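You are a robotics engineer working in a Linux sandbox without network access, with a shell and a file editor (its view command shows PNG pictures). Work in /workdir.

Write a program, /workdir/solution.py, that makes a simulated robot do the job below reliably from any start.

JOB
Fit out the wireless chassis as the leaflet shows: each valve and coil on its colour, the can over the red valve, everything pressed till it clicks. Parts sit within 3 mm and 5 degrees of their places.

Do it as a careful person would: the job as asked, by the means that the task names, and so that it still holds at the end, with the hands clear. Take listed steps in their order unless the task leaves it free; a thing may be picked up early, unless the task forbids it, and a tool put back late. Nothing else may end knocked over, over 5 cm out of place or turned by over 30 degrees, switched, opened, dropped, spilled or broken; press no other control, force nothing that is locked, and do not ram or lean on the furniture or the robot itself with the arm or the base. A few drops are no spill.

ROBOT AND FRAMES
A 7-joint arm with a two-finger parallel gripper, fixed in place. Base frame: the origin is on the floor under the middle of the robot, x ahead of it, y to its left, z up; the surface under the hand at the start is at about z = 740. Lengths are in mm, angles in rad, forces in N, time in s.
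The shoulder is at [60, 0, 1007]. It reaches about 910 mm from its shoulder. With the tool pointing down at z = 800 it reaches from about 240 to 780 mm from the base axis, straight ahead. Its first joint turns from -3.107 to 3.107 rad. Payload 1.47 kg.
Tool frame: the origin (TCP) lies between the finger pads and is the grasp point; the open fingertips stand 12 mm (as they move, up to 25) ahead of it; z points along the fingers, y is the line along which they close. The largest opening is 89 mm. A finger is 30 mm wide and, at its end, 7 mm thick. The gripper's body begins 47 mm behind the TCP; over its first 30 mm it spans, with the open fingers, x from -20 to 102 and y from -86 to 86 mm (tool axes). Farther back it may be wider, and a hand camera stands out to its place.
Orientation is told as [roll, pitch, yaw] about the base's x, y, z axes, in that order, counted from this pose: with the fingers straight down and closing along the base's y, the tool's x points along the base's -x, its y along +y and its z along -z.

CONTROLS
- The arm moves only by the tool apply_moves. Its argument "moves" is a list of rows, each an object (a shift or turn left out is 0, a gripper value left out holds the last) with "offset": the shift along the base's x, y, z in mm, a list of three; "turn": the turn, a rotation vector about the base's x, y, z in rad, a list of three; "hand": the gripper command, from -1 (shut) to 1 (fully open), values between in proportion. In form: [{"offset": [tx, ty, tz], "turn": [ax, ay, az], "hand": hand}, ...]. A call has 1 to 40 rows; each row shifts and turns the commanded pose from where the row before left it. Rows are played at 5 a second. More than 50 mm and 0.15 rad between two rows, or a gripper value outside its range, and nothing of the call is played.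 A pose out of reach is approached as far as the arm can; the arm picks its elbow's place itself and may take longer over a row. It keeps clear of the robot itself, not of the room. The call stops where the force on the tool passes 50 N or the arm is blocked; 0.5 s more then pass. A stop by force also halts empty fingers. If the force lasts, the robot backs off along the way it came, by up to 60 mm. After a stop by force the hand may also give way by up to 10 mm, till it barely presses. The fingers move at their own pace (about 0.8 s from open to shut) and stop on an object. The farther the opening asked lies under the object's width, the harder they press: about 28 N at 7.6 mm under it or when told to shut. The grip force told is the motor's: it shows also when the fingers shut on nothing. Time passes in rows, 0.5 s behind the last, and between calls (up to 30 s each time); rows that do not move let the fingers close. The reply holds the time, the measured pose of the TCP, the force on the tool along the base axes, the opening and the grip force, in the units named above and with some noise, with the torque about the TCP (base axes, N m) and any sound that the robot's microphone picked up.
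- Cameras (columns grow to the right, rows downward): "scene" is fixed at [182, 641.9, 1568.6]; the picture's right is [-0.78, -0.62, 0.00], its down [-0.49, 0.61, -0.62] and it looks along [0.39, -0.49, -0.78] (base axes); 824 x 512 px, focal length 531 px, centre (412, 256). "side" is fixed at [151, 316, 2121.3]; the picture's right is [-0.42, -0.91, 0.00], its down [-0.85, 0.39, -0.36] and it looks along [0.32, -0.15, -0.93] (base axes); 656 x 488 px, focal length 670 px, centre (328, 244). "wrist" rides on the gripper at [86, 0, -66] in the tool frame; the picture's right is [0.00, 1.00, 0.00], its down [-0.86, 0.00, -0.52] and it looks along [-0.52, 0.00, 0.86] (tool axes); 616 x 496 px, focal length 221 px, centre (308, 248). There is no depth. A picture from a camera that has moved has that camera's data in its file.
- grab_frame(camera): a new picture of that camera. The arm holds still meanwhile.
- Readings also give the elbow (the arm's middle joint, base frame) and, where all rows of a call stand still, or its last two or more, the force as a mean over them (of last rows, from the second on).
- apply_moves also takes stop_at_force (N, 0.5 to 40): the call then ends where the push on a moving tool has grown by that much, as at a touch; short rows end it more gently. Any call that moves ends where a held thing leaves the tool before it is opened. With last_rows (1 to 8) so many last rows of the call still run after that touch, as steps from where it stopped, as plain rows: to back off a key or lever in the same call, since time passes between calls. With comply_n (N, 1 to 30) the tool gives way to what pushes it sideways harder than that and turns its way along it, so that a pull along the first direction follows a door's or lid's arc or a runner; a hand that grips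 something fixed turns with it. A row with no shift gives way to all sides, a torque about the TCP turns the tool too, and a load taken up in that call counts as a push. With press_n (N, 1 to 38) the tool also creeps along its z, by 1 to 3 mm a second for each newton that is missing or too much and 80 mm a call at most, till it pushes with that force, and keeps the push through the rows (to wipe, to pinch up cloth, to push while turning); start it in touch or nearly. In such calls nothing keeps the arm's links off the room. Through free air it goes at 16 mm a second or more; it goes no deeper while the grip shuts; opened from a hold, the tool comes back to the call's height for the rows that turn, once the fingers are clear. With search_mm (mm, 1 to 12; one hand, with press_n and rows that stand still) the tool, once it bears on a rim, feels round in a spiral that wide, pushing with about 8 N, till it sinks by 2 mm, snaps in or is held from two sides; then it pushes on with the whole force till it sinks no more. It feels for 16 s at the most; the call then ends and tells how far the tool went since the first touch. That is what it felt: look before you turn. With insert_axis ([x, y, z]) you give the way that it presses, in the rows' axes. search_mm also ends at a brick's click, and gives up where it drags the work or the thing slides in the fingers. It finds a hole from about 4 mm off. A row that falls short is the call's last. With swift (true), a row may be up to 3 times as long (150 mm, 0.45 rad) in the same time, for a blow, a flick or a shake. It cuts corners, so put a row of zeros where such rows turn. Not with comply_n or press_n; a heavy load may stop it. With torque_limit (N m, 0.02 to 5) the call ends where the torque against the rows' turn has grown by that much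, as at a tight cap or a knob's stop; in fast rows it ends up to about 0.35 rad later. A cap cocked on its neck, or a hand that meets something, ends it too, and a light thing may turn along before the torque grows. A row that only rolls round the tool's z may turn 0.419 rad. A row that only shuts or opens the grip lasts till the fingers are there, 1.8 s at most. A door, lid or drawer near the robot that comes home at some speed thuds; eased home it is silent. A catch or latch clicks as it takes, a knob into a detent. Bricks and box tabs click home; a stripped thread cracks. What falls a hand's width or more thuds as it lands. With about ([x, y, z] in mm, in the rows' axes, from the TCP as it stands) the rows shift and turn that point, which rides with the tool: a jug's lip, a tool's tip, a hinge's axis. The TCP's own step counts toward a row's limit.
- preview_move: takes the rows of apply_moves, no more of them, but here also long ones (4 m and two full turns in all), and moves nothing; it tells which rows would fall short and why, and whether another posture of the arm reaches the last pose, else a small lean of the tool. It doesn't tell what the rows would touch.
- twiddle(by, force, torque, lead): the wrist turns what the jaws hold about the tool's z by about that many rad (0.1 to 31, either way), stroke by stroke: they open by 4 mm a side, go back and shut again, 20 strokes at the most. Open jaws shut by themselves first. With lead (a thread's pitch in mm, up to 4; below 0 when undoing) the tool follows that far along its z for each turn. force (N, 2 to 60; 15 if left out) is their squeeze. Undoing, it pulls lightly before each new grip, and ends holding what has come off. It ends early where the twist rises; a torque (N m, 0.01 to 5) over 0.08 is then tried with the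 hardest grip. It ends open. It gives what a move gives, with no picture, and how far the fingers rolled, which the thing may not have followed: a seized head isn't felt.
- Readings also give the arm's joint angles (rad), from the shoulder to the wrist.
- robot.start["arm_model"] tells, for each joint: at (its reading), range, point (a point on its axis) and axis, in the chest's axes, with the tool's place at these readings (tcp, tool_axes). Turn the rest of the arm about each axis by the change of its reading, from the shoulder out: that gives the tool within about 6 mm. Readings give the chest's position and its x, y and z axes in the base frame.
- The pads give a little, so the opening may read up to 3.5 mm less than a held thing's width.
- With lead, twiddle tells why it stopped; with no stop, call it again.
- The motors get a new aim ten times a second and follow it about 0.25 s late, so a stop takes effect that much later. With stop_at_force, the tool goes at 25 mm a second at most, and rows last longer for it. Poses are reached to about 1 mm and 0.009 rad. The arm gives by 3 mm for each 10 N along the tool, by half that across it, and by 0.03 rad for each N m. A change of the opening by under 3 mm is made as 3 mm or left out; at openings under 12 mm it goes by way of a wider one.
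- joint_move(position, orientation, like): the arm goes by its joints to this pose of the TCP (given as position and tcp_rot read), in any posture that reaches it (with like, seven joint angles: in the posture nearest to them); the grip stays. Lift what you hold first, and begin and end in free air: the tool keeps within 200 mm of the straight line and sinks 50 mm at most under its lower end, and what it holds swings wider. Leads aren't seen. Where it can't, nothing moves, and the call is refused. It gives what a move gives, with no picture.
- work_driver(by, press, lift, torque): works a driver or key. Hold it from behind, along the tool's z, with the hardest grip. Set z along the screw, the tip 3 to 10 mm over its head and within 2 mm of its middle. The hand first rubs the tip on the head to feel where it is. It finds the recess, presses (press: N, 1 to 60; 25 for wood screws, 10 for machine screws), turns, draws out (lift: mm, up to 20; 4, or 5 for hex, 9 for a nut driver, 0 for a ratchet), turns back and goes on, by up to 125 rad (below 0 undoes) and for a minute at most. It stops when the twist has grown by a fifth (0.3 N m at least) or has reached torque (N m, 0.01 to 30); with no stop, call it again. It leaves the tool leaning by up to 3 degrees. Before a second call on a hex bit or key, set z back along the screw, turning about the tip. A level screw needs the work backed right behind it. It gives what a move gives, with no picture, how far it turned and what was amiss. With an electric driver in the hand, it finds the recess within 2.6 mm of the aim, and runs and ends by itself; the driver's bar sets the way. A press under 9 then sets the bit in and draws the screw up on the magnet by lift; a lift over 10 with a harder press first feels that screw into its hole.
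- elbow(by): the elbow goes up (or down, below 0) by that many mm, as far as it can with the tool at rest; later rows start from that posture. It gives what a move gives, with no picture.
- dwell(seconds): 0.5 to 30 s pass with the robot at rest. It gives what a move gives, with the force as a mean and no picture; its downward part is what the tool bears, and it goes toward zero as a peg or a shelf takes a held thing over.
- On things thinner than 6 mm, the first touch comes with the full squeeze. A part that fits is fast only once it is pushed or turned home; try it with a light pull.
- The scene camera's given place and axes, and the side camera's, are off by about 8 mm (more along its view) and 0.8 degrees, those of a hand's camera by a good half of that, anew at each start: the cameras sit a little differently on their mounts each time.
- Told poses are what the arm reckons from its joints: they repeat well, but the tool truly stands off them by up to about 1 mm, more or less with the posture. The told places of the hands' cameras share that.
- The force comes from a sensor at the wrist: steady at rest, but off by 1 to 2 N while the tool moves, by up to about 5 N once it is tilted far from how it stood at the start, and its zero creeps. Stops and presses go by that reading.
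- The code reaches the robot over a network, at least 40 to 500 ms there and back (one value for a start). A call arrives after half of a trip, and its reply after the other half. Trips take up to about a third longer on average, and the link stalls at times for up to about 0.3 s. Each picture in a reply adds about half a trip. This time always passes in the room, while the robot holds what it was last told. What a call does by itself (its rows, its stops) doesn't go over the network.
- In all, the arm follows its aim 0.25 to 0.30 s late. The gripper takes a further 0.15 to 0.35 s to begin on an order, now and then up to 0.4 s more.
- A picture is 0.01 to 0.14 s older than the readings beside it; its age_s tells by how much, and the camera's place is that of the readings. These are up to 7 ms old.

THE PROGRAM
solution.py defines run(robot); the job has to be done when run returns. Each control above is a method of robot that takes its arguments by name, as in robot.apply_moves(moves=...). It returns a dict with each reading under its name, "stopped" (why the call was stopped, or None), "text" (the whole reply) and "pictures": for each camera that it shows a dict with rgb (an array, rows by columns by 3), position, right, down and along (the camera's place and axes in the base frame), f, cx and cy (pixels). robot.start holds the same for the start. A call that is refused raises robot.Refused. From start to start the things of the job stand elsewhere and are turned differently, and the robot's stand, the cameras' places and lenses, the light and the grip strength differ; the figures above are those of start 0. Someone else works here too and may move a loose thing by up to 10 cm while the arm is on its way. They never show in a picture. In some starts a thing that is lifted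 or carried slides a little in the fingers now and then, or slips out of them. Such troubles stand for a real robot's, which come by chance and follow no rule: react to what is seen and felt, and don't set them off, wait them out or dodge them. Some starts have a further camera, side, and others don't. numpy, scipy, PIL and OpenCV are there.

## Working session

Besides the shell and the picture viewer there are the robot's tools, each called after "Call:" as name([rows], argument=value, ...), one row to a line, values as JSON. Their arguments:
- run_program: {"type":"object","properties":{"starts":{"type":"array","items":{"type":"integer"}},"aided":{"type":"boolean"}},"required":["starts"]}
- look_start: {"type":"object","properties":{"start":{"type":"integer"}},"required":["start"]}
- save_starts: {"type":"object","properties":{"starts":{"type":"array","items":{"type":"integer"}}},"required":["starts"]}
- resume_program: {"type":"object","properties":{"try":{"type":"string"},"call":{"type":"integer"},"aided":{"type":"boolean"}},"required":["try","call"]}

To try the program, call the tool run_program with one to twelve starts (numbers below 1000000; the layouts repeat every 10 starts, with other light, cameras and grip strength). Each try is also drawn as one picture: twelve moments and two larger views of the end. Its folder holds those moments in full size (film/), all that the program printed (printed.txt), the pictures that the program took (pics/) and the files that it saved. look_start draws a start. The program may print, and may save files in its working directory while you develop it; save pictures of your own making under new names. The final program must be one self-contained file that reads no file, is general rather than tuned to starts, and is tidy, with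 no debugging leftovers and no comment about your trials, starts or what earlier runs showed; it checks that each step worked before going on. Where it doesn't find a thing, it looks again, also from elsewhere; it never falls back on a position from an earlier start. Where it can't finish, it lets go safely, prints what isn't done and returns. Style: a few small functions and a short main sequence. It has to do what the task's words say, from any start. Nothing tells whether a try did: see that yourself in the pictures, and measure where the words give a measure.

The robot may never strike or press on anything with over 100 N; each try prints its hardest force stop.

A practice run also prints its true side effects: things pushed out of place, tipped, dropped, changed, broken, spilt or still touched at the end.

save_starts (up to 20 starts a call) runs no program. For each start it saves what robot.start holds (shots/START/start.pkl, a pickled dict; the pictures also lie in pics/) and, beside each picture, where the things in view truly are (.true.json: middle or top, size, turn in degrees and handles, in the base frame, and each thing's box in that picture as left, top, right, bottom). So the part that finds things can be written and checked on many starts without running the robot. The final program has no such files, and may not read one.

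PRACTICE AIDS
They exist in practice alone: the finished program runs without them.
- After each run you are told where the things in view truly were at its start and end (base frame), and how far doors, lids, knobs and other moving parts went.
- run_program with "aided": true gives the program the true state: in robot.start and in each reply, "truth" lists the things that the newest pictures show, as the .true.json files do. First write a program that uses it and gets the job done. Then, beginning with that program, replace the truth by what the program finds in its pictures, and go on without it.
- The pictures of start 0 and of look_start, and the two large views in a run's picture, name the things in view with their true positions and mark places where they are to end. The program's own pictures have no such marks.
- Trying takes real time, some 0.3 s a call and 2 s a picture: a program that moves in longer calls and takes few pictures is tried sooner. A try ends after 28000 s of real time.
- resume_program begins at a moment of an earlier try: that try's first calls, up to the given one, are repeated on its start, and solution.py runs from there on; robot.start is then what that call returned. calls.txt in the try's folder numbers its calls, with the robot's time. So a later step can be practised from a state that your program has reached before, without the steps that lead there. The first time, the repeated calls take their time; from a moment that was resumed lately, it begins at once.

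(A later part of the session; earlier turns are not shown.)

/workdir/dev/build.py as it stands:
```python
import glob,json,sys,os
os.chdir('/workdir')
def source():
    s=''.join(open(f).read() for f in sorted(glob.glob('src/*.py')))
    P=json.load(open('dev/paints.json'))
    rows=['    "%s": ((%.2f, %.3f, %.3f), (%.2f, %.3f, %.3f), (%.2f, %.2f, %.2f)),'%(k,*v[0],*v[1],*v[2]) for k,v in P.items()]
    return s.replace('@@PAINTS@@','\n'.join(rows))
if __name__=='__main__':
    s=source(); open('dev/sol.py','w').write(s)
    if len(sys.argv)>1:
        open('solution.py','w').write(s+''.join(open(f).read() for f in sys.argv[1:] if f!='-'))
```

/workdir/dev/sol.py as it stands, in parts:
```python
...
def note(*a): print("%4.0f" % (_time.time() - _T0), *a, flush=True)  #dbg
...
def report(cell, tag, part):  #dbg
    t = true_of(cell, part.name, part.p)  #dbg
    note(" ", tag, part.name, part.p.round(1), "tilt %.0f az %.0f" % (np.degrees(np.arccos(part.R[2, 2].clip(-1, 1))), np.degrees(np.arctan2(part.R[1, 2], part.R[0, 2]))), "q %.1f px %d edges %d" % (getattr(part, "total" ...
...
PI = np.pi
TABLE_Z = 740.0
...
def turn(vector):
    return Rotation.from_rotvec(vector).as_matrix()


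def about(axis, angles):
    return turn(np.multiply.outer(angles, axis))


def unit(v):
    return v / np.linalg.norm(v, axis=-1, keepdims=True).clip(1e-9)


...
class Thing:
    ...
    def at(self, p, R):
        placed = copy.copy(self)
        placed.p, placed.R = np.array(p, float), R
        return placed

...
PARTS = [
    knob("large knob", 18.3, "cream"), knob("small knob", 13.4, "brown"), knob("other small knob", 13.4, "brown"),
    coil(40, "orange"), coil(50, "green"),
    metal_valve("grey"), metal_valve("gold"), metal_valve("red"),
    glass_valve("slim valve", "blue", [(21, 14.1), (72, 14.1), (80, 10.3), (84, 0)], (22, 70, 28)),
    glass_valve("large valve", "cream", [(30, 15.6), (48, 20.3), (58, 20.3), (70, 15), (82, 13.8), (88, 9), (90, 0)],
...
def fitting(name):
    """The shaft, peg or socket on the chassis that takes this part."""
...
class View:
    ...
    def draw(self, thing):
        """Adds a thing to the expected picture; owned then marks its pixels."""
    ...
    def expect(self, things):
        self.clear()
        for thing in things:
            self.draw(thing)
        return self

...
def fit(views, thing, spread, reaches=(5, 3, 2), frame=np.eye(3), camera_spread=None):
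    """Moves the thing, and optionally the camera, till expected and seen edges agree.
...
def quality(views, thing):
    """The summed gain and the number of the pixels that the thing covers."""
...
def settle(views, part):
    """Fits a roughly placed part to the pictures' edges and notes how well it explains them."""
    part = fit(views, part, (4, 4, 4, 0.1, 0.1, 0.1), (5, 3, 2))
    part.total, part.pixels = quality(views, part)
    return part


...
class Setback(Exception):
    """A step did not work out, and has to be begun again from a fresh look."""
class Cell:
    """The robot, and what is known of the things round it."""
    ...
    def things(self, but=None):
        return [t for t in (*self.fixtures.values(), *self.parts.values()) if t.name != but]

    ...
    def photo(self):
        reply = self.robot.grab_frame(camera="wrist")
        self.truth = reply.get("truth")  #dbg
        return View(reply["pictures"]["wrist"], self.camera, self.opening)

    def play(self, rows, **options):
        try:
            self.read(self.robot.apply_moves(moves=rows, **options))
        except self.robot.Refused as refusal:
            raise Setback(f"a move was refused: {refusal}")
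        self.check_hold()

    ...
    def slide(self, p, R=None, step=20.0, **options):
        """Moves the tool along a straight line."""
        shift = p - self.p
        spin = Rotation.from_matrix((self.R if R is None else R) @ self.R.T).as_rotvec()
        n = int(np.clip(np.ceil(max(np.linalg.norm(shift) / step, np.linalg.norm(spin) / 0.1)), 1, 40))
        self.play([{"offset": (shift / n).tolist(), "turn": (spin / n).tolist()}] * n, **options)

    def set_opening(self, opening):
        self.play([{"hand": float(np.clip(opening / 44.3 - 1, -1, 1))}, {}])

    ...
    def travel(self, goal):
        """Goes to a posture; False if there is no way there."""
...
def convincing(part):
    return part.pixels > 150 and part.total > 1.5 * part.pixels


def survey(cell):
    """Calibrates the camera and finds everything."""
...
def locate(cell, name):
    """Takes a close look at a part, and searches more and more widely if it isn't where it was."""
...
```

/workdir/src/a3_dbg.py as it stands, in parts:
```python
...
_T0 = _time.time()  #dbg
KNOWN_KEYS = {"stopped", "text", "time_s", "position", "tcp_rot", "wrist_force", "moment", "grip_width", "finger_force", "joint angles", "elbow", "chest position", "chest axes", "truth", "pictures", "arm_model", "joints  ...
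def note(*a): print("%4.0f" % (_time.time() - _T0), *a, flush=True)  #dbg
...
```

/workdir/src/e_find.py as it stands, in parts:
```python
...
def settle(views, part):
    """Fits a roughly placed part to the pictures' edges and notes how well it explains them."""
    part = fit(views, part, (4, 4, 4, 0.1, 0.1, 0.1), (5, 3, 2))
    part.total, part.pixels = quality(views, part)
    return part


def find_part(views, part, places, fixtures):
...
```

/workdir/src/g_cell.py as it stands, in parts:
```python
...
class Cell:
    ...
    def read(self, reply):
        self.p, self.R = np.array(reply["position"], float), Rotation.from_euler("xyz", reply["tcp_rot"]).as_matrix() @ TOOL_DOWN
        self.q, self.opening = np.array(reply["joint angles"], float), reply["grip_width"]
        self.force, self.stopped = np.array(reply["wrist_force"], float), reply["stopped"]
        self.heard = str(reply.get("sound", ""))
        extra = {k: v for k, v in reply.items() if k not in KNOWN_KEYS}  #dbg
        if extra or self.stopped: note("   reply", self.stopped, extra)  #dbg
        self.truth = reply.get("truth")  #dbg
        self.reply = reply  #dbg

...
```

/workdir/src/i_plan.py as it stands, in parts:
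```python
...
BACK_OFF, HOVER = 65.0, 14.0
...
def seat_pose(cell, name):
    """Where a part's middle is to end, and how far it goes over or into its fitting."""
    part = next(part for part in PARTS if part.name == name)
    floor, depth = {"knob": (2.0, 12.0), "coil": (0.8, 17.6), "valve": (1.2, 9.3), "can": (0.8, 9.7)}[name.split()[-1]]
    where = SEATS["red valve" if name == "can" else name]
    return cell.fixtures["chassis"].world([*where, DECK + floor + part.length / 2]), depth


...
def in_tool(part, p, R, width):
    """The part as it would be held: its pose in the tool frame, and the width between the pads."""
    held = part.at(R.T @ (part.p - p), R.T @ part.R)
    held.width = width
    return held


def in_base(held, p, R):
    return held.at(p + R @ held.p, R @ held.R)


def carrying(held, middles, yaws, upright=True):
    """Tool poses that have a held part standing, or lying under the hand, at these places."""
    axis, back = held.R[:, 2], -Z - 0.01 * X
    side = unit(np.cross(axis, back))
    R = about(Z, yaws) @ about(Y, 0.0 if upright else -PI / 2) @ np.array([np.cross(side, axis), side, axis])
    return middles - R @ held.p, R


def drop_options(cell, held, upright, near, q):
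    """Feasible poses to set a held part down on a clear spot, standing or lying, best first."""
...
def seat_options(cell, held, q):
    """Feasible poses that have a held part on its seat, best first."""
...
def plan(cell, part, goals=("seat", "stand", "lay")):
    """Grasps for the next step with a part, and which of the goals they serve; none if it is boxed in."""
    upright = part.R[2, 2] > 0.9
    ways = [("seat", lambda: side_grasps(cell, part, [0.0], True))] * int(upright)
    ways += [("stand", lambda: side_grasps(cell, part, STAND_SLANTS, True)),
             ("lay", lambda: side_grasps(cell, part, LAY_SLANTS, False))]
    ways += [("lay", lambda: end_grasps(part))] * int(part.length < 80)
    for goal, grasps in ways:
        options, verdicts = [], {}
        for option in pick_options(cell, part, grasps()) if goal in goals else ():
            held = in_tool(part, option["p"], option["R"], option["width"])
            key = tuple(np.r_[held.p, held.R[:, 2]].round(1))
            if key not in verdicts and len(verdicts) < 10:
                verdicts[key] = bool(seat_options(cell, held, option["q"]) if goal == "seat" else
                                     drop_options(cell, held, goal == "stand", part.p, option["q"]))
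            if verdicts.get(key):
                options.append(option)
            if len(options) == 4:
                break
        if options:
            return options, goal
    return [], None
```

```bash
cd /workdir && sed -i 's/int(part.length < 80)/int(part.length < 76)/' src/i_plan.py && cat > src/j_act.py <<'E'


# ---------------------------------------------------------------- handling

def first_reached(cell, options):
    for option in options[:8]:
        if cell.travel(option["q"]):
            return option
    raise Setback("the arm found no way there")


def pick_up(cell, part, options):
    """Takes a part by the first of these grasps that the arm gets to, and lifts it."""
    cell.set_opening(options[0]["width"] + options[0]["spare"])
    grasp = first_reached(cell, [option for option in options if option["spare"] == options[0]["spare"]])
    p, R, width = grasp["p"], grasp["R"], grasp["width"]
    seen = settle([cell.photo().expect(cell.things(part.name))], part)
    report(cell, "before grasp", seen)  #dbg
    if not convincing(seen) or np.linalg.norm(seen.p - part.p) > 7:
        raise Setback(f"the {part.name} has moved")
    cell.slide(p - 10 * R[:, 2], R, step=4.0, stop_at_force=6)
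    if not cell.stopped:
        cell.slide(p, R, step=1.5, stop_at_force=6)
    note("   at grasp", (R.T @ (cell.p - p)).round(1), cell.force, "slant %.0f" % np.degrees(np.arctan2(*(in_tool(part, p, R, 0).R[[0, 2], 2] * [1, -1]))))  #dbg
    if np.linalg.norm(cell.p - p) > 4:
        cell.slide(p - BACK_OFF * R[:, 2], R)
        raise Setback(f"the fingers met something on their way to the {part.name}")
    cell.set_opening(0)
    note("   closed", cell.opening, cell.force, cell.reply["finger_force"])  #dbg
    if abs(cell.opening - width + 1.5) > 4:
        let_go(cell, width + grasp["spare"])
        raise Setback(f"the fingers did not close on the {part.name} as they should")
    cell.held = centred(in_tool(part, cell.p, cell.R, width))
    cell.slide(cell.p + 50 * Z, step=10.0)


def centred(held):
    """A held part as the flat pads align it."""
    axis = held.R[:, 2]
    aligned = Y * np.sign(axis[1]) if abs(axis[1]) > 0.7 else unit(axis * [1, 0, 1])
    return held.at(held.p * [1, 0, 1], turn(np.cross(axis, aligned)) @ held.R)


def let_go(cell, opening):
    cell.held = None
    cell.set_opening(opening)
    cell.slide(cell.p - BACK_OFF * cell.R[:, 2], step=10.0)


def measure_held(cell):
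    """Looks how the part sits in the fingers; returns the picture."""
    view = cell.photo().expect(cell.things(cell.held.name))
    part = in_base(cell.held, cell.p, cell.R)
    part = fit([view], part, (3, 0.7, 2, 0.005, 0.06, 0.005), (10, 6, 3, 2), cell.R)
    part.total, part.pixels = quality([view], part)
    report(cell, "in hand", part)  #dbg
    report(cell, "  prior", in_base(cell.held, cell.p, cell.R))  #dbg
    if convincing(part):
        cell.held = in_tool(part, cell.p, cell.R, cell.held.width)
    return view.draw(part)


def same_heading(cell, R, middle, upright=True):
    """The tool pose near the axes R that has the held part at this place."""
    p, axes = carrying(cell.held, middle, np.arange(360) * PI / 180, upright)
    k = np.einsum("ijk,jk->i", axes, R).argmax()
    return p[k], axes[k]


def put_down(cell, upright):
    """Sets the held part on a clear spot of the bench, standing or lying."""
    measure_held(cell)
    near = in_base(cell.held, cell.p, cell.R).p
    spot = first_reached(cell, drop_options(cell, cell.held, upright, near, cell.q))
    middle = in_base(cell.held, spot["p"], spot["R"]).p
    measure_held(cell)
    p, R = same_heading(cell, spot["R"], middle, upright)
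    cell.slide(p + 10 * Z, R, step=5.0, stop_at_force=5)
    if not cell.stopped:
        cell.slide(p - 10 * Z, R, step=1.0, stop_at_force=3)
    note("   touched", (cell.p - p).round(1), cell.force)  #dbg
    part = in_base(cell.held, cell.p, cell.R)
    cell.parts[part.name] = part
    let_go(cell, cell.held.width + 30)


def seat(cell):
    """Presses the held part home on its fitting."""
    name = cell.held.name
    measure_held(cell)
    option = first_reached(cell, seat_options(cell, cell.held, cell.q))
    view = measure_held(cell)
    view.expect([t for t in cell.things(name) if t.name != "chassis"] + [in_base(cell.held, cell.p, cell.R)])
    old = cell.fixtures["chassis"]  #dbg
    cell.fixtures["chassis"] = fit([view], cell.fixtures["chassis"], (3, 3, 0, 0, 0, 0.01), (6, 3, 2))
    note("   chassis", (cell.fixtures["chassis"].p - old.p).round(1), cell.fixtures["chassis"].agreed, "gap", option["gap"].round())  #dbg
    middle, depth = seat_pose(cell, name)
    p, R = same_heading(cell, option["R"], middle)
    cell.slide(p + (depth + 8) * Z, R, step=5.0, stop_at_force=6)
    cell.slide(p - 4 * Z, R, step=1.0, stop_at_force=4)
    note("   touched", (cell.p - p).round(1), cell.force, "depth", depth)  #dbg
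    cell.play([{}] * 10, press_n=30, search_mm=5)
    note("   pressed", (cell.p - p).round(1), cell.force, cell.reply["text"][:cell.reply["text"].find("time_s")], cell.reply["text"][-300:])  #dbg
    report(cell, "seated", in_base(cell.held, cell.p, cell.R))  #dbg
    cell.parts[name] = cell.held.at(middle, np.eye(3))
    cell.clicked.add(name)
    let_go(cell, cell.held.width + 12)
    seen = settle([cell.photo().expect(cell.things(name))], cell.parts[name])
    report(cell, "after", seen)  #dbg
    report(cell, "model", cell.parts[name])  #dbg


def fit_part(cell, name):
    """Brings one part onto its seat, by way of the bench where it needs another grip."""
    for _ in range(6):
        part = locate(cell, name)
        options, goal = plan(cell, part)
        note(name, goal)  #dbg
        if not options:
            others = [other for other in cell.parts.values() if other.name not in cell.clicked | {name}]
            part = locate(cell, min(others, key=lambda other: np.linalg.norm(other.p - part.p)).name)
            options, goal = plan(cell, part, ("stand", "lay"))
            note("  first", part.name, goal)  #dbg
        try:
            pick_up(cell, part, options)
            if goal == "seat":
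                return seat(cell)
            put_down(cell, goal == "stand")
        except Setback as setback:
            print(setback)
            if cell.held is not None:
                raise


def run(robot):
    cell = Cell(robot)
    survey(cell)
    for part in PARTS:
        fit_part(cell, part.name)
E
cat > /tmp/lim.py <<'E'

def run(robot):
    cell = Cell(robot)
    survey(cell)
    for part in PARTS[:1]:
        fit_part(cell, part.name)
E
python3 dev/build.py /tmp/lim.py
```

```text
(no output)
```

Call:
run_program(starts=[0], aided=true)

```text
start 0: the program ran to its end; ended at 91 s after 47 calls; force stops 0; side effects: none; picture: runs/007_start0/film.png
truly, at the start (base frame, mm): wireless chassis middle [563.0, 57.0, 792.0], turned -90.0 degrees; red radio valve middle [593.0, -338.0, 789.0], turned -167.0 degrees; gold radio valve middle [426.0, -161.0, 755.0], turned -56.0 degrees; grey radio valve middle [761.0, -49.0, 755.0], turned -85.0 degrees; large glass valve middle [733.0, -139.0, 759.0], turned -31.0 degrees; slim glass valve middle [602.0, -247.0, 759.0], turned 52.0 degrees; green tuning coil middle [705.0, 298.0, 755.0], turned 78.0 degrees; orange tuning coil middle [664.0, 506.0, 755.0], turned -7.0 degrees; small control knob middle [462.0, 511.0, 750.0], turned -66.0 degrees; large control knob middle [747.0, 44.0, 750.0], turned -159.0 degrees; small control knob middle [420.0, 131.0, 750.0], turned 121.0 degrees; screening can middle [596.0, 436.0, 762.0], turned -11.0 degrees; valve rack middle [533.0, -299.0, 748.0], turned -63.0 degrees
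truly, at the end (base frame, mm): wireless chassis middle [563.0, 57.0, 792.0], turned -90.0 degrees; red radio valve middle [593.0, -338.0, 789.0], turned -167.0 degrees; gold radio valve middle [426.0, -161.0, 755.0], turned -56.0 degrees; grey radio valve middle [761.0, -49.0, 755.0], turned -85.0 degrees; large glass valve middle [733.0, -139.0, 759.0], turned -31.0 degrees; slim glass valve middle [602.0, -247.0, 759.0], turned 52.0 degrees; green tuning coil middle [705.0, 298.0, 755.0], turned 78.0 degrees; orange tuning coil middle [664.0, 506.0, 755.0], turned -7.0 degrees; small control knob middle [462.0, 511.0, 750.0], turned -66.0 degrees; large control knob middle [499.0, 57.0, 796.0], turned 170.0 degrees; small control knob middle [420.0, 131.0, 750.0], turned 121.0 degrees; screening can middle [596.0, 436.0, 762.0], turned -11.0 degrees; valve rack middle [533.0, -299.0, 748.0], turned -63.0 degrees; wireless leaflet middle [938.0, 11.0, 873.0], turned -96.0 degrees
 0
  58    reply None {'mean force': [0.4, 0.3, 0.18]}
  61   look24 large knob [746.4  42.6 750.3] tilt 4 az 91 q 6.6 px 3450 edges 306 | err [-0.6 -1.4  0.3] tilt 0
  62 large knob seat
  63    reply None {'mean force': [0.2, 0.25, 0.01]}
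  64   before grasp large knob [746.4  42.9 751.1] tilt 2 az 94 q 6.7 px 2078 edges 165 | err [-0.6 -1.1  1.1] tilt 0
  68    at grasp [-0.   0.4 -0.9] [0.3 0.4 0.2] slant -0
  69    reply None {'mean force': [0.15, 0.37, 0.31]}
  69    closed 36.5 [0.1 0.3 0.4] 28.1
  71   in hand large knob [745.8  43.8 800.4] tilt 3 az 93 q 6.0 px 4333 edges 199 | err [-0.2 -0.2  0.4] tilt 0
  71     prior large knob [746.2  42.3 800.3] tilt 4 az 92 q 6.6 px 3450 edges 306 | err [ 0.2 -1.7  0.3] tilt 0
  71    route 2
  76   in hand large knob [498.7  55.1 822. ] tilt 1 az -112 q 4.2 px 4339 edges 179 | err [-0.3  0.1  0. ] tilt 3
  76     prior large knob [498.5  55.6 822.2] tilt 0 az -72 q 6.0 px 4333 edges 199 | err [-0.5  0.6  0.2] tilt 3
  76    chassis [0.4 0.5 0. ] 360 gap 8.0
  80    reply stopped in row 14: the force on the tool changed by as much as was asked; the commanded pose now lies on the row's line, as far along as the tool got {'stopped in row 14': "the force on the tool changed by as much as was asked; the commanded pose now lies on the row's line, as far along as the tool got"}
  80    touched [0.2 0.4 9.7] [0.  0.1 0.2] depth 12.0
  84    reply stopped in row 10: it sank and bears again, or is held from two sides; the commanded pose is now the measured one {'mean force': [-2.33, 0.35, 11.5], 'the tool went since the first touch': [-0.5, 0.6, -12.1], 'heard': 'snap', 'stopped in row 10': 'it sank and bears again, or is held from two sides; the commanded pose is now the measured one'}
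  84    pressed [-0.4  0.8 -2.8] [ 1.8  0.2 -0.6]  73, -5.411]
the tool went since the first touch: [-0.5, 0.6, -12.1]
chest position: [-0.0, 0.1, 1007.1]
chest axes: [[1.0, 0.0, -0.0001], [0.0, 1.0, 0.0], [0.0001, 0.0, 1.0]]
heard: snap
stopped in row 10: it sank and bears again, or is held from two sides; the commanded pose is now the measured one
  84   seated large knob [498.3  56.5 793.8] tilt 0 az -113 q 4.2 px 4339 edges 179 | err [-0.7 -0.5 -2.2] tilt 0
  86    reply None {'mean force': [0.85, 0.36, -0.58]}
  87   after large knob [498.5  55.9 796.2] tilt 1 az -168 q 5.3 px 2082 edges 164 | err [-0.5 -1.1  0.2] tilt 0
  87   model large knob [498.7  55.6 796.6] tilt 0 az 0 q 4.2 px 4339 edges 179 | err [-0.3 -1.4  0.6] tilt 0
```

```bash
cd /workdir && head -20 runs/007_start0/printed.txt; python3 - <<'E'
s=open('src/g_cell.py').read()
s=s.replace('reply.get("sound", "")','reply.get("heard", "")')
s=s.replace('''        extra = {k: v for k, v in reply.items() if k not in KNOWN_KEYS}  #dbg
        if extra or self.stopped: note("   reply", self.stopped, extra)  #dbg
''','''        extra = {k: v for k, v in reply.items() if k not in KNOWN_KEYS and not k.startswith("stopped")}  #dbg
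        if extra or self.stopped: note("   reply", (self.stopped or "").split(";")[0].replace("the force on the tool changed by as much as was asked", "touch"), extra or "")  #dbg
''')
open('src/g_cell.py','w').write(s)
s=open('src/a3_dbg.py').read()
s=s.replace('KNOWN_KEYS = {','KNOWN_KEYS = {"mean force", ')
open('src/a3_dbg.py','w').write(s)
s=open('src/e_find.py').read()
s=s.replace('''    part = fit(views, part, (4, 4, 4, 0.1, 0.1, 0.1), (5, 3, 2))
''','''    part = fit(views, part, (4, 4, 4, 0.1, 0.1, 0.1), (5, 3, 2))
    if abs(part.R[2, 2]) > 0.97 and abs(part.p[2] - part.length / 2 - TABLE_Z) < 4:
        standing = part.at([*part.p[:2], TABLE_Z + part.length / 2], about(X, PI * (part.R[2, 2] < 0)))
        part = fit(views, standing, (2, 2, 0.5, 0, 0, 0), (3, 2))
''')
open('src/e_find.py','w').write(s)
s=open('src/j_act.py').read()
s=s.replace('''cell.force, cell.reply["text"][:cell.reply["text"].find("time_s")], cell.reply["text"][-300:])''','''cell.force, cell.reply.get("mean force"))''')
s=s.replace("(3, 0.7, 2, 0.005, 0.06, 0.005)","(3, 0.7, 2, 0.002, 0.03, 0.002)")
open('src/j_act.py','w').write(s)
E
python3 dev/build.py -
```

```text
   1    reply None {'mean force': [-0.01, -0.01, 0.0]}
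  38 calibrated [-2.627e+00 -2.109e+00  2.344e+00  2.000e-03  0.000e+00 -5.000e-03] [562.3  55.5 739.6] 4866 12
  42 fixtures [ 200. -610.  960.  700.] [('leaflet', array([915.,  19., 740.]), np.float64(-96.0)), ('loudspeaker', array([ 984., -125.,  740.]), np.float64(-109.0)), ('rack', array([ 529., -303.,  740.]), np.float64(118.0)), ('chassis', array([562.,  56., 740.]), np.float64(-90.0))]
  49   survey large valve [ 732.9 -140.   761.7] tilt 82 az 100 q 5.3 px 6183 edges 631 | err [-0.1 -1.   2.7] tilt 82
  49   survey slim valve [ 601.4 -248.8  759.8] tilt 101 az -9 q 5.1 px 5133 edges 662 | err [-0.6 -1.8  0.8] tilt 99
  49   survey can [598.3 433.9 772.1] tilt 87 az 167 q 4.2 px 5857 edges 169 | err [ 2.3 -2.1 10.1] tilt 90
  49   survey large knob [747.2  42.7 751.3] tilt 2 az 6 q 7.3 px 2845 edges 381 | err [ 0.2 -1.3  1.3] tilt 0
  49   survey grey valve [762.  -50.9 756.8] tilt 89 az -84 q 5.8 px 3848 edges 473 | err [ 1.  -1.9  1.8] tilt 90
  49   survey gold valve [ 427.2 -162.1  755.4] tilt 90 az 35 q 4.8 px 3010 edges 523 | err [ 1.2 -1.1  0.4] tilt 90
  49   survey green coil [705.8 297.  757.1] tilt 90 az -102 q 4.5 px 4226 edges 636 | err [ 0.8 -1.   2.1] tilt 90
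  49   survey red valve [ 593.2 -339.5  791.2] tilt 2 az 122 q 3.6 px 3786 edges 528 | err [ 0.2 -1.5  2.2] tilt 0
  49   survey small knob [420.8 130.  750.7] tilt 2 az 79 q 3.8 px 1185 edges 281 | err [ 0.8 -1.   0.7] tilt 0
  49   survey orange coil [665.8 505.2 756.5] tilt 91 az 171 q 4.9 px 1401 edges 302 | err [ 1.8 -0.8  1.5] tilt 90
  49   survey other small knob [463.2 509.4 752.1] tilt 2 az 120 q 3.5 px 1476 edges 256 | err [ 1.2 -1.6  2.1] tilt 0
  58    reply None {'mean force': [0.4, 0.3, 0.18]}
  61   look24 large knob [746.4  42.6 750.3] tilt 4 az 91 q 6.6 px 3450 edges 306 | err [-0.6 -1.4  0.3] tilt 0
  62 large knob seat
  63    reply None {'mean force': [0.2, 0.25, 0.01]}
  64   before grasp large knob [746.4  42.9 751.1] tilt 2 az 94 q 6.7 px 2078 edges 165 | err [-0.6 -1.1  1.1] tilt 0
  68    at grasp [-0.   0.4 -0.9] [0.3 0.4 0.2] slant -0
```

Call:
run_program(starts=[0,3,9], aided=true)

```text
start 0: the program crashed; ended at 240 s after 129 calls; force stops 0; side effects: radio coil orange is still touched; picture: runs/008_start0/film.png
truly, at the start (base frame, mm): wireless chassis middle [563.0, 57.0, 792.0], turned -90.0 degrees; red radio valve middle [593.0, -338.0, 789.0], turned -167.0 degrees; gold radio valve middle [426.0, -161.0, 755.0], turned -56.0 degrees; grey radio valve middle [761.0, -49.0, 755.0], turned -85.0 degrees; large glass valve middle [733.0, -139.0, 759.0], turned -31.0 degrees; slim glass valve middle [602.0, -247.0, 759.0], turned 52.0 degrees; green tuning coil middle [705.0, 298.0, 755.0], turned 78.0 degrees; orange tuning coil middle [664.0, 506.0, 755.0], turned -7.0 degrees; small control knob middle [462.0, 511.0, 750.0], turned -66.0 degrees; large control knob middle [747.0, 44.0,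 750.0], turned -159.0 degrees; small control knob middle [420.0, 131.0, 750.0], turned 121.0 degrees; screening can middle [596.0, 436.0, 762.0], turned -11.0 degrees; valve rack middle [533.0, -299.0, 748.0], turned -63.0 degrees
truly, at the end (base frame, mm): wireless chassis middle [563.0, 57.0, 792.0], turned -90.0 degrees; red radio valve middle [593.0, -338.0, 789.0], turned -167.0 degrees; gold radio valve middle [426.0, -161.0, 755.0], turned -56.0 degrees; grey radio valve middle [761.0, -49.0, 755.0], turned -85.0 degrees; large glass valve middle [733.0, -139.0, 759.0], turned -31.0 degrees; slim glass valve middle [602.0, -247.0, 759.0], turned 52.0 degrees; green tuning coil middle [705.0, 298.0, 755.0], turned 78.0 degrees; orange tuning coil middle [409.0, 372.0, 810.0], turned -31.0 degrees; small control knob middle [500.0, -44.0, 798.0], turned -162.0 degrees; large control knob middle [499.0, 57.0, 796.0], turned -84.0 degrees; small control knob middle [498.0, 157.0, 798.0], turned 92.0 degrees; screening can middle [596.0, 436.0, 762.0], turned -11.0 degrees
21 | err [ 0.3 -3.2 -7.8] tilt 0
 178   after other small knob [499.8 -45.3 797.2] tilt 3 az 98 q 4.7 px 1309 edges 141 | err [-0.2 -1.3 -0.8] tilt 0
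 178   model other small knob [499.9 -45.4 796.6] tilt 0 az 0 q 4.8 px 2612 edges 121 | err [-0.1 -1.4 -1.4] tilt 0
 181    route 3
 187   look24 orange coil [665.2 504.9 755.3] tilt 91 az 172 q 5.7 px 3900 edges 540 | err [ 1.2 -1.1  0.3] tilt 90
 188 orange coil stand
 190    route 2
 195   before grasp orange coil [663.2 505.4 757. ] tilt 90 az 173 q 5.2 px 2004 edges 321 | err [-0.8 -0.6  2. ] tilt 90
 198    at grasp [0.2 0.1 0.1] [0.5 0.7 0.3] slant 58
 200    closed 30.0 [0.5 0.5 0.4] 27.8
 203   in hand orange coil [663.1 505.1 806.7] tilt 90 az 172 q 5.4 px 1662 edges 293 | err [-0.9 -0.9  1.7] tilt 90
 203     prior orange coil [665.  505.1 805.4] tilt 91 az 172 q 5.7 px 3900 edges 540 | err [ 1.  -0.9  0.4] tilt 90
 203    route 3
 211   in hand orange coil [409.1 369.6 809.5] tilt 0 az -74 q 4.4 px 3439 edges 330 | err [ 1.1 -2.4  0.5] tilt 0
 211     prior orange coil [409.7 370.7 810.5] tilt 0 az -95 q 5.4 px 1662 edges 293 | err [ 1.7 -1.3  1.5] tilt 0
 216    reply stopped in row 13: touch 
 216    touched [ 0.5 -0.8 -0.5] [0.  0.6 0.7]
 224   look24 orange coil [409.5 370.7 760.2] tilt 0 az 0 q 4.5 px 3303 edges 492 | err [ 0.5 -1.3  0.2] tilt 0
 225 orange coil seat
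 229   before grasp orange coil [410.1 369.9 760.3] tilt 0 az 0 q 4.8 px 1918 edges 301 | err [ 1.1 -2.1  0.3] tilt 0
 232    at grasp [ 0.1 -0.2 -0.1] [0.1 0.4 0.6] slant 0
 234    closed 30.0 [0.3 0.4 0.9] 27.7
 236   in hand orange coil [409.3 370.5 811.8] tilt 0 az -33 q 4.7 px 4529 edges 372 | err [ 0.3 -1.5  1.8] tilt 0
 236     prior orange coil [409.3 370.7 810.4] tilt 0 az -12 q 4.5 px 3303 edges 492 | err [ 0.3 -1.3  0.4] tilt 0
the arm found no way there
Traceback (most recent call last):
  File "solution.py", line 1272, in run
    fit_part(cell, part.name)
    ~~~~~~~~^^^^^^^^^^^^^^^^^
  File "solution.py", line 1260, in fit_part
    return seat(cell)
  File "solution.py", line 1224, in seat
    option = first_reached(cell, seat_options(cell, cell.held, cell.q))
  File "solution.py", line 1142, in first_reached
    raise Setback("the arm found no way there")
<run_path>.Setback: the arm found no way there

start 3: the program crashed; ended at 253 s after 129 calls; force stops 0; side effects: radio coil orange is still touched; picture: runs/008_start3/film.png
truly, at the start (base frame, mm): wireless chassis middle [542.0, 16.0, 792.0], turned 100.0 degrees; red radio valve middle [528.0, -490.0, 755.0], turned 71.0 degrees; gold radio valve middle [515.0, -187.0, 755.0], turned -122.0 degrees; grey radio valve middle [477.0, -406.0, 765.0], turned -155.0 degrees; large glass valve middle [713.0, -243.0, 759.0], turned 43.0 degrees; slim glass valve middle [403.0, -322.0, 754.0], turned -92.0 degrees; green tuning coil middle [727.0, -44.0, 755.0], turned -19.0 degrees; orange tuning coil middle [518.0, 445.0, 755.0], turned -76.0 degrees; small control knob middle [719.0, 37.0, 750.0], turned -58.0 degrees; large control knob middle [739.0, 124.0, 750.0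], turned -160.0 degrees; small control knob middle [513.0, 219.0, 750.0], turned -121.0 degrees; screening can middle [803.0, 332.0, 762.0], turned 150.0 degrees; valve rack middle [507.0, -330.0, 748.0], turned -94.0 degrees
truly, at the end (base frame, mm): wireless chassis middle [542.0, 16.0, 792.0], turned 100.0 degrees; red radio valve middle [528.0, -490.0, 755.0], turned 71.0 degrees; grey radio valve middle [477.0, -406.0, 765.0], turned -155.0 degrees; large glass valve middle [713.0, -243.0, 759.0], turned 43.0 degrees; slim glass valve middle [403.0, -322.0, 754.0], turned -92.0 degrees; green tuning coil middle [727.0, -44.0, 755.0], turned -19.0 degrees; orange tuning coil middle [418.0, 361.0, 810.0], turned -30.0 degrees; small control knob middle [622.0, -72.0, 798.0], turned -48.0 degrees; large control knob middle [605.0, 27.0, 796.0], turned 144.0 degrees; small control knob middle [588.0, 125.0, 796.0], turned -132.0 degrees; screening can middle [803.0, 332.0, 762.0], turned 150.0 degrees
139 | err [-1.8  3.5 -3.3] tilt 0
 191   after other small knob [587.4 126.2 796.2] tilt 2 az -77 q -0.4 px 1232 edges 98 | err [-0.6  1.2  0.2] tilt 0
 191   model other small knob [586.8 126.3 797.1] tilt 0 az 0 q 1.7 px 2663 edges 139 | err [-1.2  1.3  1.1] tilt 0
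 196   look24 orange coil [517.9 444.3 753.6] tilt 91 az 105 q 5.5 px 3933 edges 452 | err [-0.1 -0.7 -1.4] tilt 90
 197 orange coil stand
 199    route 2
 203   before grasp orange coil [516.8 445.8 758.1] tilt 90 az 104 q 5.7 px 1944 edges 335 | err [-1.2  0.8  3.1] tilt 90
 208    at grasp [-0.2 -0.2  0.3] [-0.1  0.3  0.7] slant 70
 209    closed 30.1 [0.  0.4 1.2] 27.8
 212   in hand orange coil [516.2 445.9 808.1] tilt 90 az 105 q 4.5 px 3479 edges 317 | err [-0.8 -0.1  3.1] tilt 90
 212     prior orange coil [517.5 444.8 804.1] tilt 91 az 105 q 5.5 px 3933 edges 452 | err [ 0.5 -1.2 -0.9] tilt 90
 212    route 3
 222   in hand orange coil [420.  361.1 810.9] tilt 1 az -34 q 3.6 px 3461 edges 299 | err [ 2.  -0.9  1.9] tilt 1
 222     prior orange coil [420.2 360.4 810.6] tilt 0 az -61 q 4.5 px 3479 edges 317 | err [ 2.2 -1.6  1.6] tilt 1
 228    reply stopped in row 12: touch 
 228    touched [ 0.2 -0.1  1. ] [ 2.7 -0.4  0.1]
 235   look24 orange coil [418.8 360.7 760.6] tilt 0 az 0 q 4.6 px 3300 edges 477 | err [-0.2 -0.3  0.6] tilt 0
 236 orange coil seat
 241   before grasp orange coil [417.1 361.5 760.4] tilt 0 az 0 q 4.3 px 1926 edges 251 | err [-1.9  0.5  0.4] tilt 0
 244    at grasp [-0.6 -0.2  0.4] [0.  0.1 0.6] slant 0
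 246    closed 29.5 [-0.1  0.1  0.5] 27.8
 248   in hand orange coil [416.9 360.6 812.1] tilt 0 az -117 q 2.9 px 4636 edges 318 | err [-1.1 -0.4  2.1] tilt 0
 248     prior orange coil [418.3 360.5 811. ] tilt 0 az -105 q 4.6 px 3300 edges 477 | err [ 0.3 -0.5  1. ] tilt 0
the arm found no way there
Traceback (most recent call last):
  File "solution.py", line 1272, in run
    fit_part(cell, part.name)
    ~~~~~~~~^^^^^^^^^^^^^^^^^
  File "solution.py", line 1260, in fit_part
    return seat(cell)
  File "solution.py", line 1224, in seat
    option = first_reached(cell, seat_options(cell, cell.held, cell.q))
  File "solution.py", line 1142, in first_reached
    raise Setback("the arm found no way there")
<run_path>.Setback: the arm found no way there

start 9: the program crashed; ended at 313 s after 167 calls; force stops 0; side effects: radio coil orange is still touched; picture: runs/008_start9/film.png
truly, at the start (base frame, mm): wireless chassis middle [465.0, 36.0, 792.0], turned -52.0 degrees; red radio valve middle [730.0, -315.0, 755.0], turned -54.0 degrees; gold radio valve middle [740.0, -242.0, 755.0], turned -21.0 degrees; grey radio valve middle [445.0, -400.0, 755.0], turned -85.0 degrees; large glass valve middle [438.0, -238.0, 759.0], turned -115.0 degrees; slim glass valve middle [704.0, 71.0, 754.0], turned -68.0 degrees; green tuning coil middle [565.0, 315.0, 755.0], turned -58.0 degrees; orange tuning coil middle [610.0, 446.0, 755.0], turned 84.0 degrees; small control knob middle [393.0, 367.0, 750.0], turned 136.0 degrees; large control knob middle [663.0, 253.0, 750.0], turned 7.0 degrees; small control knob middle [658.0, 545.0, 750.0], turned 173.0 degrees; screening can middle [471.0, 463.0, 762.0], turned 1.0 degrees; valve rack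 middle [533.0, -271.0, 748.0], turned -104.0 degrees
truly, at the end (base frame, mm): wireless chassis middle [465.0, 36.0, 792.0], turned -52.0 degrees; red radio valve middle [730.0, -315.0, 755.0], turned -54.0 degrees; gold radio valve middle [740.0, -242.0, 755.0], turned -21.0 degrees; grey radio valve middle [445.0, -400.0, 755.0], turned -85.0 degrees; large glass valve middle [438.0, -238.0, 759.0], turned -115.0 degrees; slim glass valve middle [704.0, 71.0, 754.0], turned -68.0 degrees; green tuning coil middle [565.0, 315.0, 755.0], turned -58.0 degrees; orange tuning coil middle [299.0, 451.0, 810.0], turned 139.0 degrees; small control knob middle [353.0, 75.0, 796.0], turned 65.0 degrees; large control knob middle [415.0, -3.0, 796.0], turned -83.0 degrees; small control knob middle [476.0, -82.0, 798.0], turned 69.0 degrees; screening can middle [471.0, 463.0, 762.0], turned 1.0 degrees
  -1.2  0.1] tilt 0
 250   model other small knob [476.9 -84.  796.4] tilt 0 az 0 q 4.5 px 2918 edges 141 | err [ 0.9 -2.  -1.6] tilt 0
 251    route 2
 256   look24 orange coil [626.2 504.3 755.7] tilt 90 az -104 q 5.0 px 4605 edges 541 | err [1.2 0.3 0.7] tilt 90
 260   look24 orange coil [626.1 503.7 755.7] tilt 90 az -104 q 5.5 px 3824 edges 398 | err [ 1.1 -0.3  0.7] tilt 90
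 262 orange coil stand
 263    route 2
 266   before grasp orange coil [626.1 502.3 756.3] tilt 89 az -104 q 4.6 px 2489 edges 305 | err [ 1.1 -1.7  1.3] tilt 90
 270    at grasp [ 0.1  0.6 -0.6] [-0.3  0.   0.6] slant -35
 271    closed 29.7 [-0.3 -0.1  0.8] 27.6
 274   in hand orange coil [626.3 501.7 805.4] tilt 90 az -104 q 4.9 px 5260 edges 181 | err [ 0.3 -2.3  0.4] tilt 90
 274     prior orange coil [625.4 503.2 804.8] tilt 90 az -104 q 5.5 px 3824 edges 398 | err [-0.6 -0.8 -0.2] tilt 90
 274    route 2
 280   in hand orange coil [300.2 447.8 809.9] tilt 0 az -55 q 2.5 px 3490 edges 139 | err [ 1.2 -0.2  1.9] tilt 0
 280     prior orange coil [300.5 449.3 809.9] tilt 0 az 10 q 4.9 px 5260 edges 181 | err [1.5 1.3 1.9] tilt 0
 286    reply stopped in row 12: touch 
 286    touched [-0.   0.6  1.7] [-0.1 -0.6  0.9]
 293   look24 orange coil [299.6 450.3 760.3] tilt 0 az 0 q 3.7 px 3215 edges 523 | err [ 0.6 -0.7  0.3] tilt 0
 294 orange coil seat
 297   before grasp orange coil [300.1 450.  760.4] tilt 0 az 0 q 4.8 px 2007 edges 305 | err [ 1.1 -1.   0.4] tilt 0
 301    at grasp [0.9 0.6 0.3] [-0.2 -0.3  0.7] slant 0
 302    closed 29.2 [-0.3 -0.3  0.7] 28.3
 304   in hand orange coil [300.  450.5 812.2] tilt 0 az -72 q 5.1 px 5036 edges 372 | err [ 1.  -0.5  2.2] tilt 0
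 304     prior orange coil [299.4 449.8 810.3] tilt 0 az -75 q 3.7 px 3215 edges 523 | err [ 0.4 -1.2  0.3] tilt 0
the arm found no way there
Traceback (most recent call last):
  File "solution.py", line 1272, in run
    fit_part(cell, part.name)
    ~~~~~~~~^^^^^^^^^^^^^^^^^
  File "solution.py", line 1260, in fit_part
    return seat(cell)
  File "solution.py", line 1224, in seat
    option = first_reached(cell, seat_options(cell, cell.held, cell.q))
  File "solution.py", line 1142, in first_reached
    raise Setback("the arm found no way there")
<run_path>.Setback: the arm found no way there
```

```bash
cd /workdir && for s in 0 3 9; do echo == $s; grep -E "calibrated|fixtures|touched|pressed|reply|seated|after|chassis|closed|at grasp|in hand|refused|moved" runs/008_start$s/printed.txt | cut -c1-220 | grep -v "reply stopped in row [0-9]*: touch $" | head -42; done
```

```text
== 0
  39 calibrated [-2.827e+00 -1.996e+00  2.287e+00  2.000e-03  1.000e-03 -6.000e-03] [562.3  55.5 739.6] 4956 12
  43 fixtures [ 200. -610.  960.  700.] [('leaflet', array([910.,  -0., 740.]), np.float64(-96.0)), ('loudspeaker', array([ 964., -123.,  740.]), np.float64(-104.0)), ('rack', array([ 531., -305.,  740.]), np.float64(117
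  74    at grasp [-0.1  0.4 -0.5] [0.4 0.3 0.4] slant 0
  75    closed 36.5 [0.4 0.3 0.4] 27.5
  78   in hand large knob [747.5  44.2 799.9] tilt 0 az 129 q 5.2 px 4349 edges 178 | err [ 0.5 -0.8 -0.1] tilt 0
  83   in hand large knob [497.3  55.  821.6] tilt 0 az -43 q 4.0 px 4327 edges 177 | err [-0.7  0.  -0.4] tilt 0
  83    chassis [-0.1  1.1  0. ] 398 gap 7.0
  88    touched [-0.3 -0.1  8.8] [0.2 0.5 0.5] depth 12.0
  92    reply stopped in row 10: it sank and bears again, or is held from two sides {'the tool went since the first touch': [-0.4, 0.1, -11.4], 'heard': 'snap'}
  92    pressed [-0.8  0.4 -3. ] [ 1.3  0.5 -1.1] [-2.55, 0.19, 11.94]
  92   seated large knob [497.4  56.7 793.6] tilt 0 az 12 q 4.0 px 4327 edges 177 | err [-1.6 -0.3 -2.4] tilt 0
  95   after large knob [498.6  54.8 798.2] tilt 1 az 138 q 4.0 px 2140 edges 145 | err [-0.4 -2.2  2.2] tilt 0
 112    at grasp [-0.3  0.3  0.5] [0.2 0.4 0.4] slant 0
 114    closed 26.8 [0.1 0.4 0.5] 27.8
 116   in hand small knob [422.2 129.3 799. ] tilt 0 az 1 q 4.0 px 2622 edges 127 | err [ 2.2 -0.7 -1. ] tilt 0
 120   in hand small knob [498.5 157.5 822. ] tilt 0 az 150 q 4.5 px 2610 edges 94 | err [ 2.5 -2.5 -1. ] tilt 0
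 120    chassis [ 1.6 -1.5  0. ] 556 gap 5.0
 125    touched [ 0.  -1.   8.1] [ 0.  -0.1  1.2] depth 12.0
 131    reply stopped in row 10: it sank and bears again, or is held from two sides {'the tool went since the first touch': [0.0, -0.9, -9.4]}
 131    pressed [ 0.  -1.9 -1.5] [0.2 0.4 0.6] [-1.77, -1.57, 9.03]
 131   seated small knob [499.4 154.1 795.1] tilt 0 az -86 q 4.5 px 2610 edges 94 | err [ 1.4 -1.9 -2.9] tilt 0
 134   after small knob [498.7 155.4 797.4] tilt 3 az 160 q 4.6 px 1214 edges 136 | err [ 0.7 -1.6 -0.6] tilt 0
 146    at grasp [ 0.7 -0.3  0.3] [0.4 0.4 0.4] slant 0
 148    closed 26.4 [0.3 0.2 0.3] 28.2
 150   in hand other small knob [464.8 509.1 798.8] tilt 0 az 123 q 4.5 px 2608 edges 138 | err [ 2.8 -0.9 -1.2] tilt 0
 157   in hand other small knob [501.8 -46.3 823.7] tilt 0 az 122 q 4.8 px 2612 edges 121 | err [-0.2 -3.3 -1.3] tilt 0
 157    chassis [-0.5  0.9  0. ] 351 gap 6.0
 163    touched [-0.2 -0.2  8.5] [0.2 0.2 0.6] depth 12.0
 174    reply stopped in row 10: it sank and bears again, or is held from two sides {'the tool went since the first touch': [-0.7, -0.6, -15.9]}
 174    pressed [-0.6 -0.8 -7.4] [-0.8  0.5  3.6] [-2.76, -0.34, 12.28]
 174   seated other small knob [499.3 -46.2 789.2] tilt 0 az -24 q 4.8 px 2612 edges 121 | err [ 0.3 -3.2 -7.8] tilt 0
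 178   after other small knob [499.8 -45.3 797.2] tilt 3 az 98 q 4.7 px 1309 edges 141 | err [-0.2 -1.3 -0.8] tilt 0
 198    at grasp [0.2 0.1 0.1] [0.5 0.7 0.3] slant 58
 200    closed 30.0 [0.5 0.5 0.4] 27.8
 203   in hand orange coil [663.1 505.1 806.7] tilt 90 az 172 q 5.4 px 1662 edges 293 | err [-0.9 -0.9  1.7] tilt 90
 211   in hand orange coil [409.1 369.6 809.5] tilt 0 az -74 q 4.4 px 3439 edges 330 | err [ 1.1 -2.4  0.5] tilt 0
 216    touched [ 0.5 -0.8 -0.5] [0.  0.6 0.7]
 232    at grasp [ 0.1 -0.2 -0.1] [0.1 0.4 0.6] slant 0
 234    closed 30.0 [0.3 0.4 0.9] 27.7
 236   in hand orange coil [409.3 370.5 811.8] tilt 0 az -33 q 4.7 px 4529 edges 372 | err [ 0.3 -1.5  1.8] tilt 0
== 3
  42 calibrated [ 1.820e-01 -3.686e+00  3.567e+00 -2.000e-03 -0.000e+00 -2.000e-03] [541.8  16.1 740.1] 5024 12
  47 fixtures [ 210. -710.  960.  610.] [('leaflet', array([ 892., -109.,  740.]), np.float64(-81.0)), ('loudspeaker', array([ 965., -232.,  740.]), np.float64(-112.0)), ('rack', array([ 508., -332.,  740.]), np.float64(
  80    at grasp [ 0.1  0.4 -0.1] [0.  0.1 0.3] slant 0
  82    closed 36.7 [0.3 0.7 2.2] 27.4
  84   in hand large knob [739.2 122.3 800.9] tilt 0 az 151 q 7.2 px 4573 edges 187 | err [-0.8 -0.7  0.9] tilt 0
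  89   in hand large knob [604.9  26.9 823.4] tilt 0 az 99 q 4.2 px 4562 edges 158 | err [-1.1 -1.1  1.4] tilt 0
  89    chassis [-2.  -0.4  0. ] 377 gap 5.0
  96    touched [ 0.7 -0.2  2. ] [0.  0.1 0.5] depth 12.0
 107    reply stopped in row 10: it sank and bears again, or is held from two sides {'the tool went since the first touch': [-0.6, -0.4, -1.4], 'heard': 'snap'}
 107    pressed [ 0.2 -0.5  0.5] [0.3 0.2 0.4] [-0.9, -0.39, 8.28]
 107   seated large knob [603.4  26.1 797.6] tilt 1 az -163 q 4.2 px 4562 edges 158 | err [-1.6 -0.9  1.6] tilt 0
 110   after large knob [603.6  26.6 796.9] tilt 1 az 142 q 5.7 px 2135 edges 145 | err [-1.4 -0.4  0.9] tilt 0
 125    at grasp [ 0.2 -0.1  0. ] [-0.1  0.   0.1] slant 0
 127    closed 26.8 [ 0.  -0.2  0.4] 28.3
 130   in hand small knob [721.1  37.5 798.7] tilt 0 az 98 q 4.0 px 2620 edges 147 | err [ 2.1  1.5 -1.3] tilt 0
 134   in hand small knob [619.6 -73.2 822.8] tilt 0 az 68 q 3.7 px 2623 edges 133 | err [ 1.6  1.8 -1.2] tilt 0
 134    chassis [1.7 2.  0. ] 343 gap 6.0
 140    touched [1.2 1.3 8.2] [1.2 1.4 1. ] depth 12.0
 145    reply stopped in row 10: it sank and bears again, or is held from two sides {'the tool went since the first touch': [0.8, 0.8, -11.0]}
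 145    pressed [ 2.1  1.9 -3. ] [0.1 0.9 0.1] [-0.96, 2.06, 8.62]
 145   seated small knob [623.4 -69.3 794.1] tilt 0 az -7 q 3.7 px 2623 edges 133 | err [ 2.4  2.7 -3.9] tilt 0
 148   after small knob [622.4 -71.6 796.8] tilt 5 az -153 q 4.8 px 1202 edges 135 | err [ 0.4  0.4 -1.2] tilt 0
 162    at grasp [-0.6  0.3 -0.1] [-0.1  0.4  0.3] slant 0
 164    closed 26.8 [-0.2  0.2  0.4] 27.9
 166   in hand other small knob [510.6 222.4 799.5] tilt 0 az 120 q 3.3 px 2671 edges 143 | err [-2.4  3.4 -0.5] tilt 0
 171   in hand other small knob [587.1 128.9 822.8] tilt 0 az -69 q 1.7 px 2663 edges 139 | err [-1.9  2.9 -1.2] tilt 0
 171    chassis [-0.9 -1.7  0. ] 372 gap 6.0
 178    touched [ 0.3 -1.3  9.6] [-0.3  0.1  0.7] depth 12.0
 187    reply stopped in row 10: it sank and bears again, or is held from two sides {'the tool went since the first touch': [-1.6, 3.4, -14.2], 'heard': 'snap'}
 187    pressed [-0.6  2.4 -4.4] [ 2.5  0.2 -1.5] [-1.54, -0.7, 8.65]
 187   seated other small knob [586.2 128.5 792.7] tilt 0 az 110 q 1.7 px 2663 edges 139 | err [-1.8  3.5 -3.3] tilt 0
 191   after other small knob [587.4 126.2 796.2] tilt 2 az -77 q -0.4 px 1232 edges 98 | err [-0.6  1.2  0.2] tilt 0
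 208    at grasp [-0.2 -0.2  0.3] [-0.1  0.3  0.7] slant 70
 209    closed 30.1 [0.  0.4 1.2] 27.8
 212   in hand orange coil [516.2 445.9 808.1] tilt 90 az 105 q 4.5 px 3479 edges 317 | err [-0.8 -0.1  3.1] tilt 90
 222   in hand orange coil [420.  361.1 810.9] tilt 1 az -34 q 3.6 px 3461 edges 299 | err [ 2.  -0.9  1.9] tilt 1
 228    touched [ 0.2 -0.1  1. ] [ 2.7 -0.4  0.1]
 244    at grasp [-0.6 -0.2  0.4] [0.  0.1 0.6] slant 0
 246    closed 29.5 [-0.1  0.1  0.5] 27.8
 248   in hand orange coil [416.9 360.6 812.1] tilt 0 az -117 q 2.9 px 4636 edges 318 | err [-1.1 -0.4  2.1] tilt 0
== 9
  41 calibrated [-2.791e+00  2.455e+00  8.669e+00  2.000e-03 -5.000e-03  0.000e+00] [465.6  34.9 739.4] 5816 12
  46 fixtures [ 210. -620.  960.  710.] [('leaflet', array([851.,  84., 740.]), np.float64(-93.0)), ('loudspeaker', array([ 958., -122.,  740.]), np.float64(-54.0)), ('rack', array([ 533., -277.,  740.]), np.float64(76.0
  80    at grasp [ 0.3  0.8 -0.4] [-0.2  0.   0. ] slant 0
  82    closed 36.5 [-0.3  0.1  0.1] 28.0
  85   in hand large knob [665.1 253.3 799.7] tilt 0 az 179 q 7.4 px 4895 edges 178 | err [2.1 0.3 0.7] tilt 0
  90   in hand large knob [415.9  -4.3 823.2] tilt 0 az 161 q 6.1 px 4920 edges 202 | err [ 0.9 -1.3  0.2] tilt 0
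  90    chassis [ 0.9 -0.3  0. ] 377 gap 7.0
  96    touched [ 0.1 -0.   9.7] [-0.2 -0.1 -0.4] depth 12.0
 109    reply stopped in row 10: it sank and bears again, or is held from two sides {'the tool went since the first touch': [-0.5, -0.1, -5.2], 'heard': 'snap'}
 109    pressed [-0.5 -0.3 -3.7] [ 3.4  0.4 -2.9] [-1.93, 0.76, 9.74]
 109   seated large knob [415.5  -4.6 792.6] tilt 1 az -112 q 6.1 px 4920 edges 202 | err [ 0.5 -1.6 -3.4] tilt 0
 112   after large knob [415.5  -4.  797. ] tilt 3 az 82 q 4.9 px 2308 edges 183 | err [ 0.5 -1.   1. ] tilt 0
 125    at grasp [ 0.2 -0.2  0.4] [ 0.  -0.5  0.2] slant 0
 127    closed 26.5 [-0.2 -0.5  0.4] 28.1
 130   in hand small knob [396.4 365.9 799.7] tilt 0 az -0 q 4.4 px 2933 edges 146 | err [ 2.4 -0.1 -0.3] tilt 0
 136   in hand small knob [354.9  76.5 823. ] tilt 0 az 28 q 5.0 px 2941 edges 137 | err [ 1.9 -2.5  0. ] tilt 0
 137    chassis [ 0.7 -0.4  0. ] 423 gap 6.0
 143    touched [-0.1 -0.4  9.7] [-0.1 -0.7  0.2] depth 12.0
 150    reply stopped in row 10: it sank and bears again, or is held from two sides {'the tool went since the first touch': [-0.2, -1.0, -10.1], 'heard': 'snap'}
 150    pressed [ 0.  -1.4 -0.5] [-0.7 -0.5  0.4] [-1.97, -2.16, 9.24]
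 150   seated small knob [354.8  73.3 795.9] tilt 0 az 120 q 5.0 px 2941 edges 137 | err [ 1.8 -1.7 -0.1] tilt 0
 154   after small knob [354.2  75.  797.2] tilt 4 az 108 q 5.0 px 1307 edges 144 | err [1.2 0.  1.2] tilt 0
 170    at grasp [  5.7  -0.2 -31.9] [-0.4 -0.6  0.2] slant 50
 191    at grasp [ 0.4  1.  -0.1] [-0.4 -0.2  0.1] slant 50
 192    closed 26.5 [-0.5 -0.2  0.3] 28.2
 195   in hand other small knob [659.3 542.9 799.9] tilt 0 az -173 q 4.4 px 2419 edges 135 | err [ 0.3 -1.1 -0.1] tilt 0
 201   in hand other small knob [300.3 449.7 799.3] tilt 0 az 59 q 4.0 px 2393 edges 150 | err [ 0.3 -2.3 -0.7] tilt 0
 208    touched [ 0.5  0.6 -0.8] [-0.4 -0.3  0.5]
 225    at grasp [ 0.7 -0.4  0.3] [-0.5 -0.6  0.3] slant 0
 227    closed 26.5 [-0.4 -0.5  0.4] 28.4
 230   in hand other small knob [302.6 451.  799.7] tilt 0 az -110 q 4.3 px 2918 edges 151 | err [ 2.6 -0.  -0.3] tilt 0
 235   in hand other small knob [480.1 -85.2 822.1] tilt 0 az 63 q 4.5 px 2918 edges 141 | err [ 0.1 -2.2 -0.9] tilt 0
 236    chassis [-1.4  0.9  0. ] 256 gap 6.0
 241    touched [-0.4  0.5  8.6] [-0.3 -0.7  0.4] depth 12.0
 246    reply stopped in row 10: it sank and bears again, or is held from two sides {'the tool went since the first touch': [-0.7, -0.5, -9.0]}
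 246    pressed [-1.  -0.3 -0.4] [-0.4 -0.1  1.5] [-2.96, -0.12, 9.15]
 246   seated other small knob [476.1 -84.2 796. ] tilt 0 az -128 q 4.5 px 2918 edges 141 | err [ 0.1 -2.2 -1. ] tilt 0
 250   after other small knob [477.  -83.2 798.1] tilt 2 az 65 q 5.0 px 1309 edges 137 | err [ 1.  -1.2  0.1] tilt 0
 270    at grasp [ 0.1  0.6 -0.6] [-0.3  0.   0.6] slant -35
 271    closed 29.7 [-0.3 -0.1  0.8] 27.6
 274   in hand orange coil [626.3 501.7 805.4] tilt 90 az -104 q 4.9 px 5260 edges 181 | err [ 0.3 -2.3  0.4] tilt 90
 280   in hand orange coil [300.2 447.8 809.9] tilt 0 az -55 q 2.5 px 3490 edges 139 | err [ 1.2 -0.2  1.9] tilt 0
```

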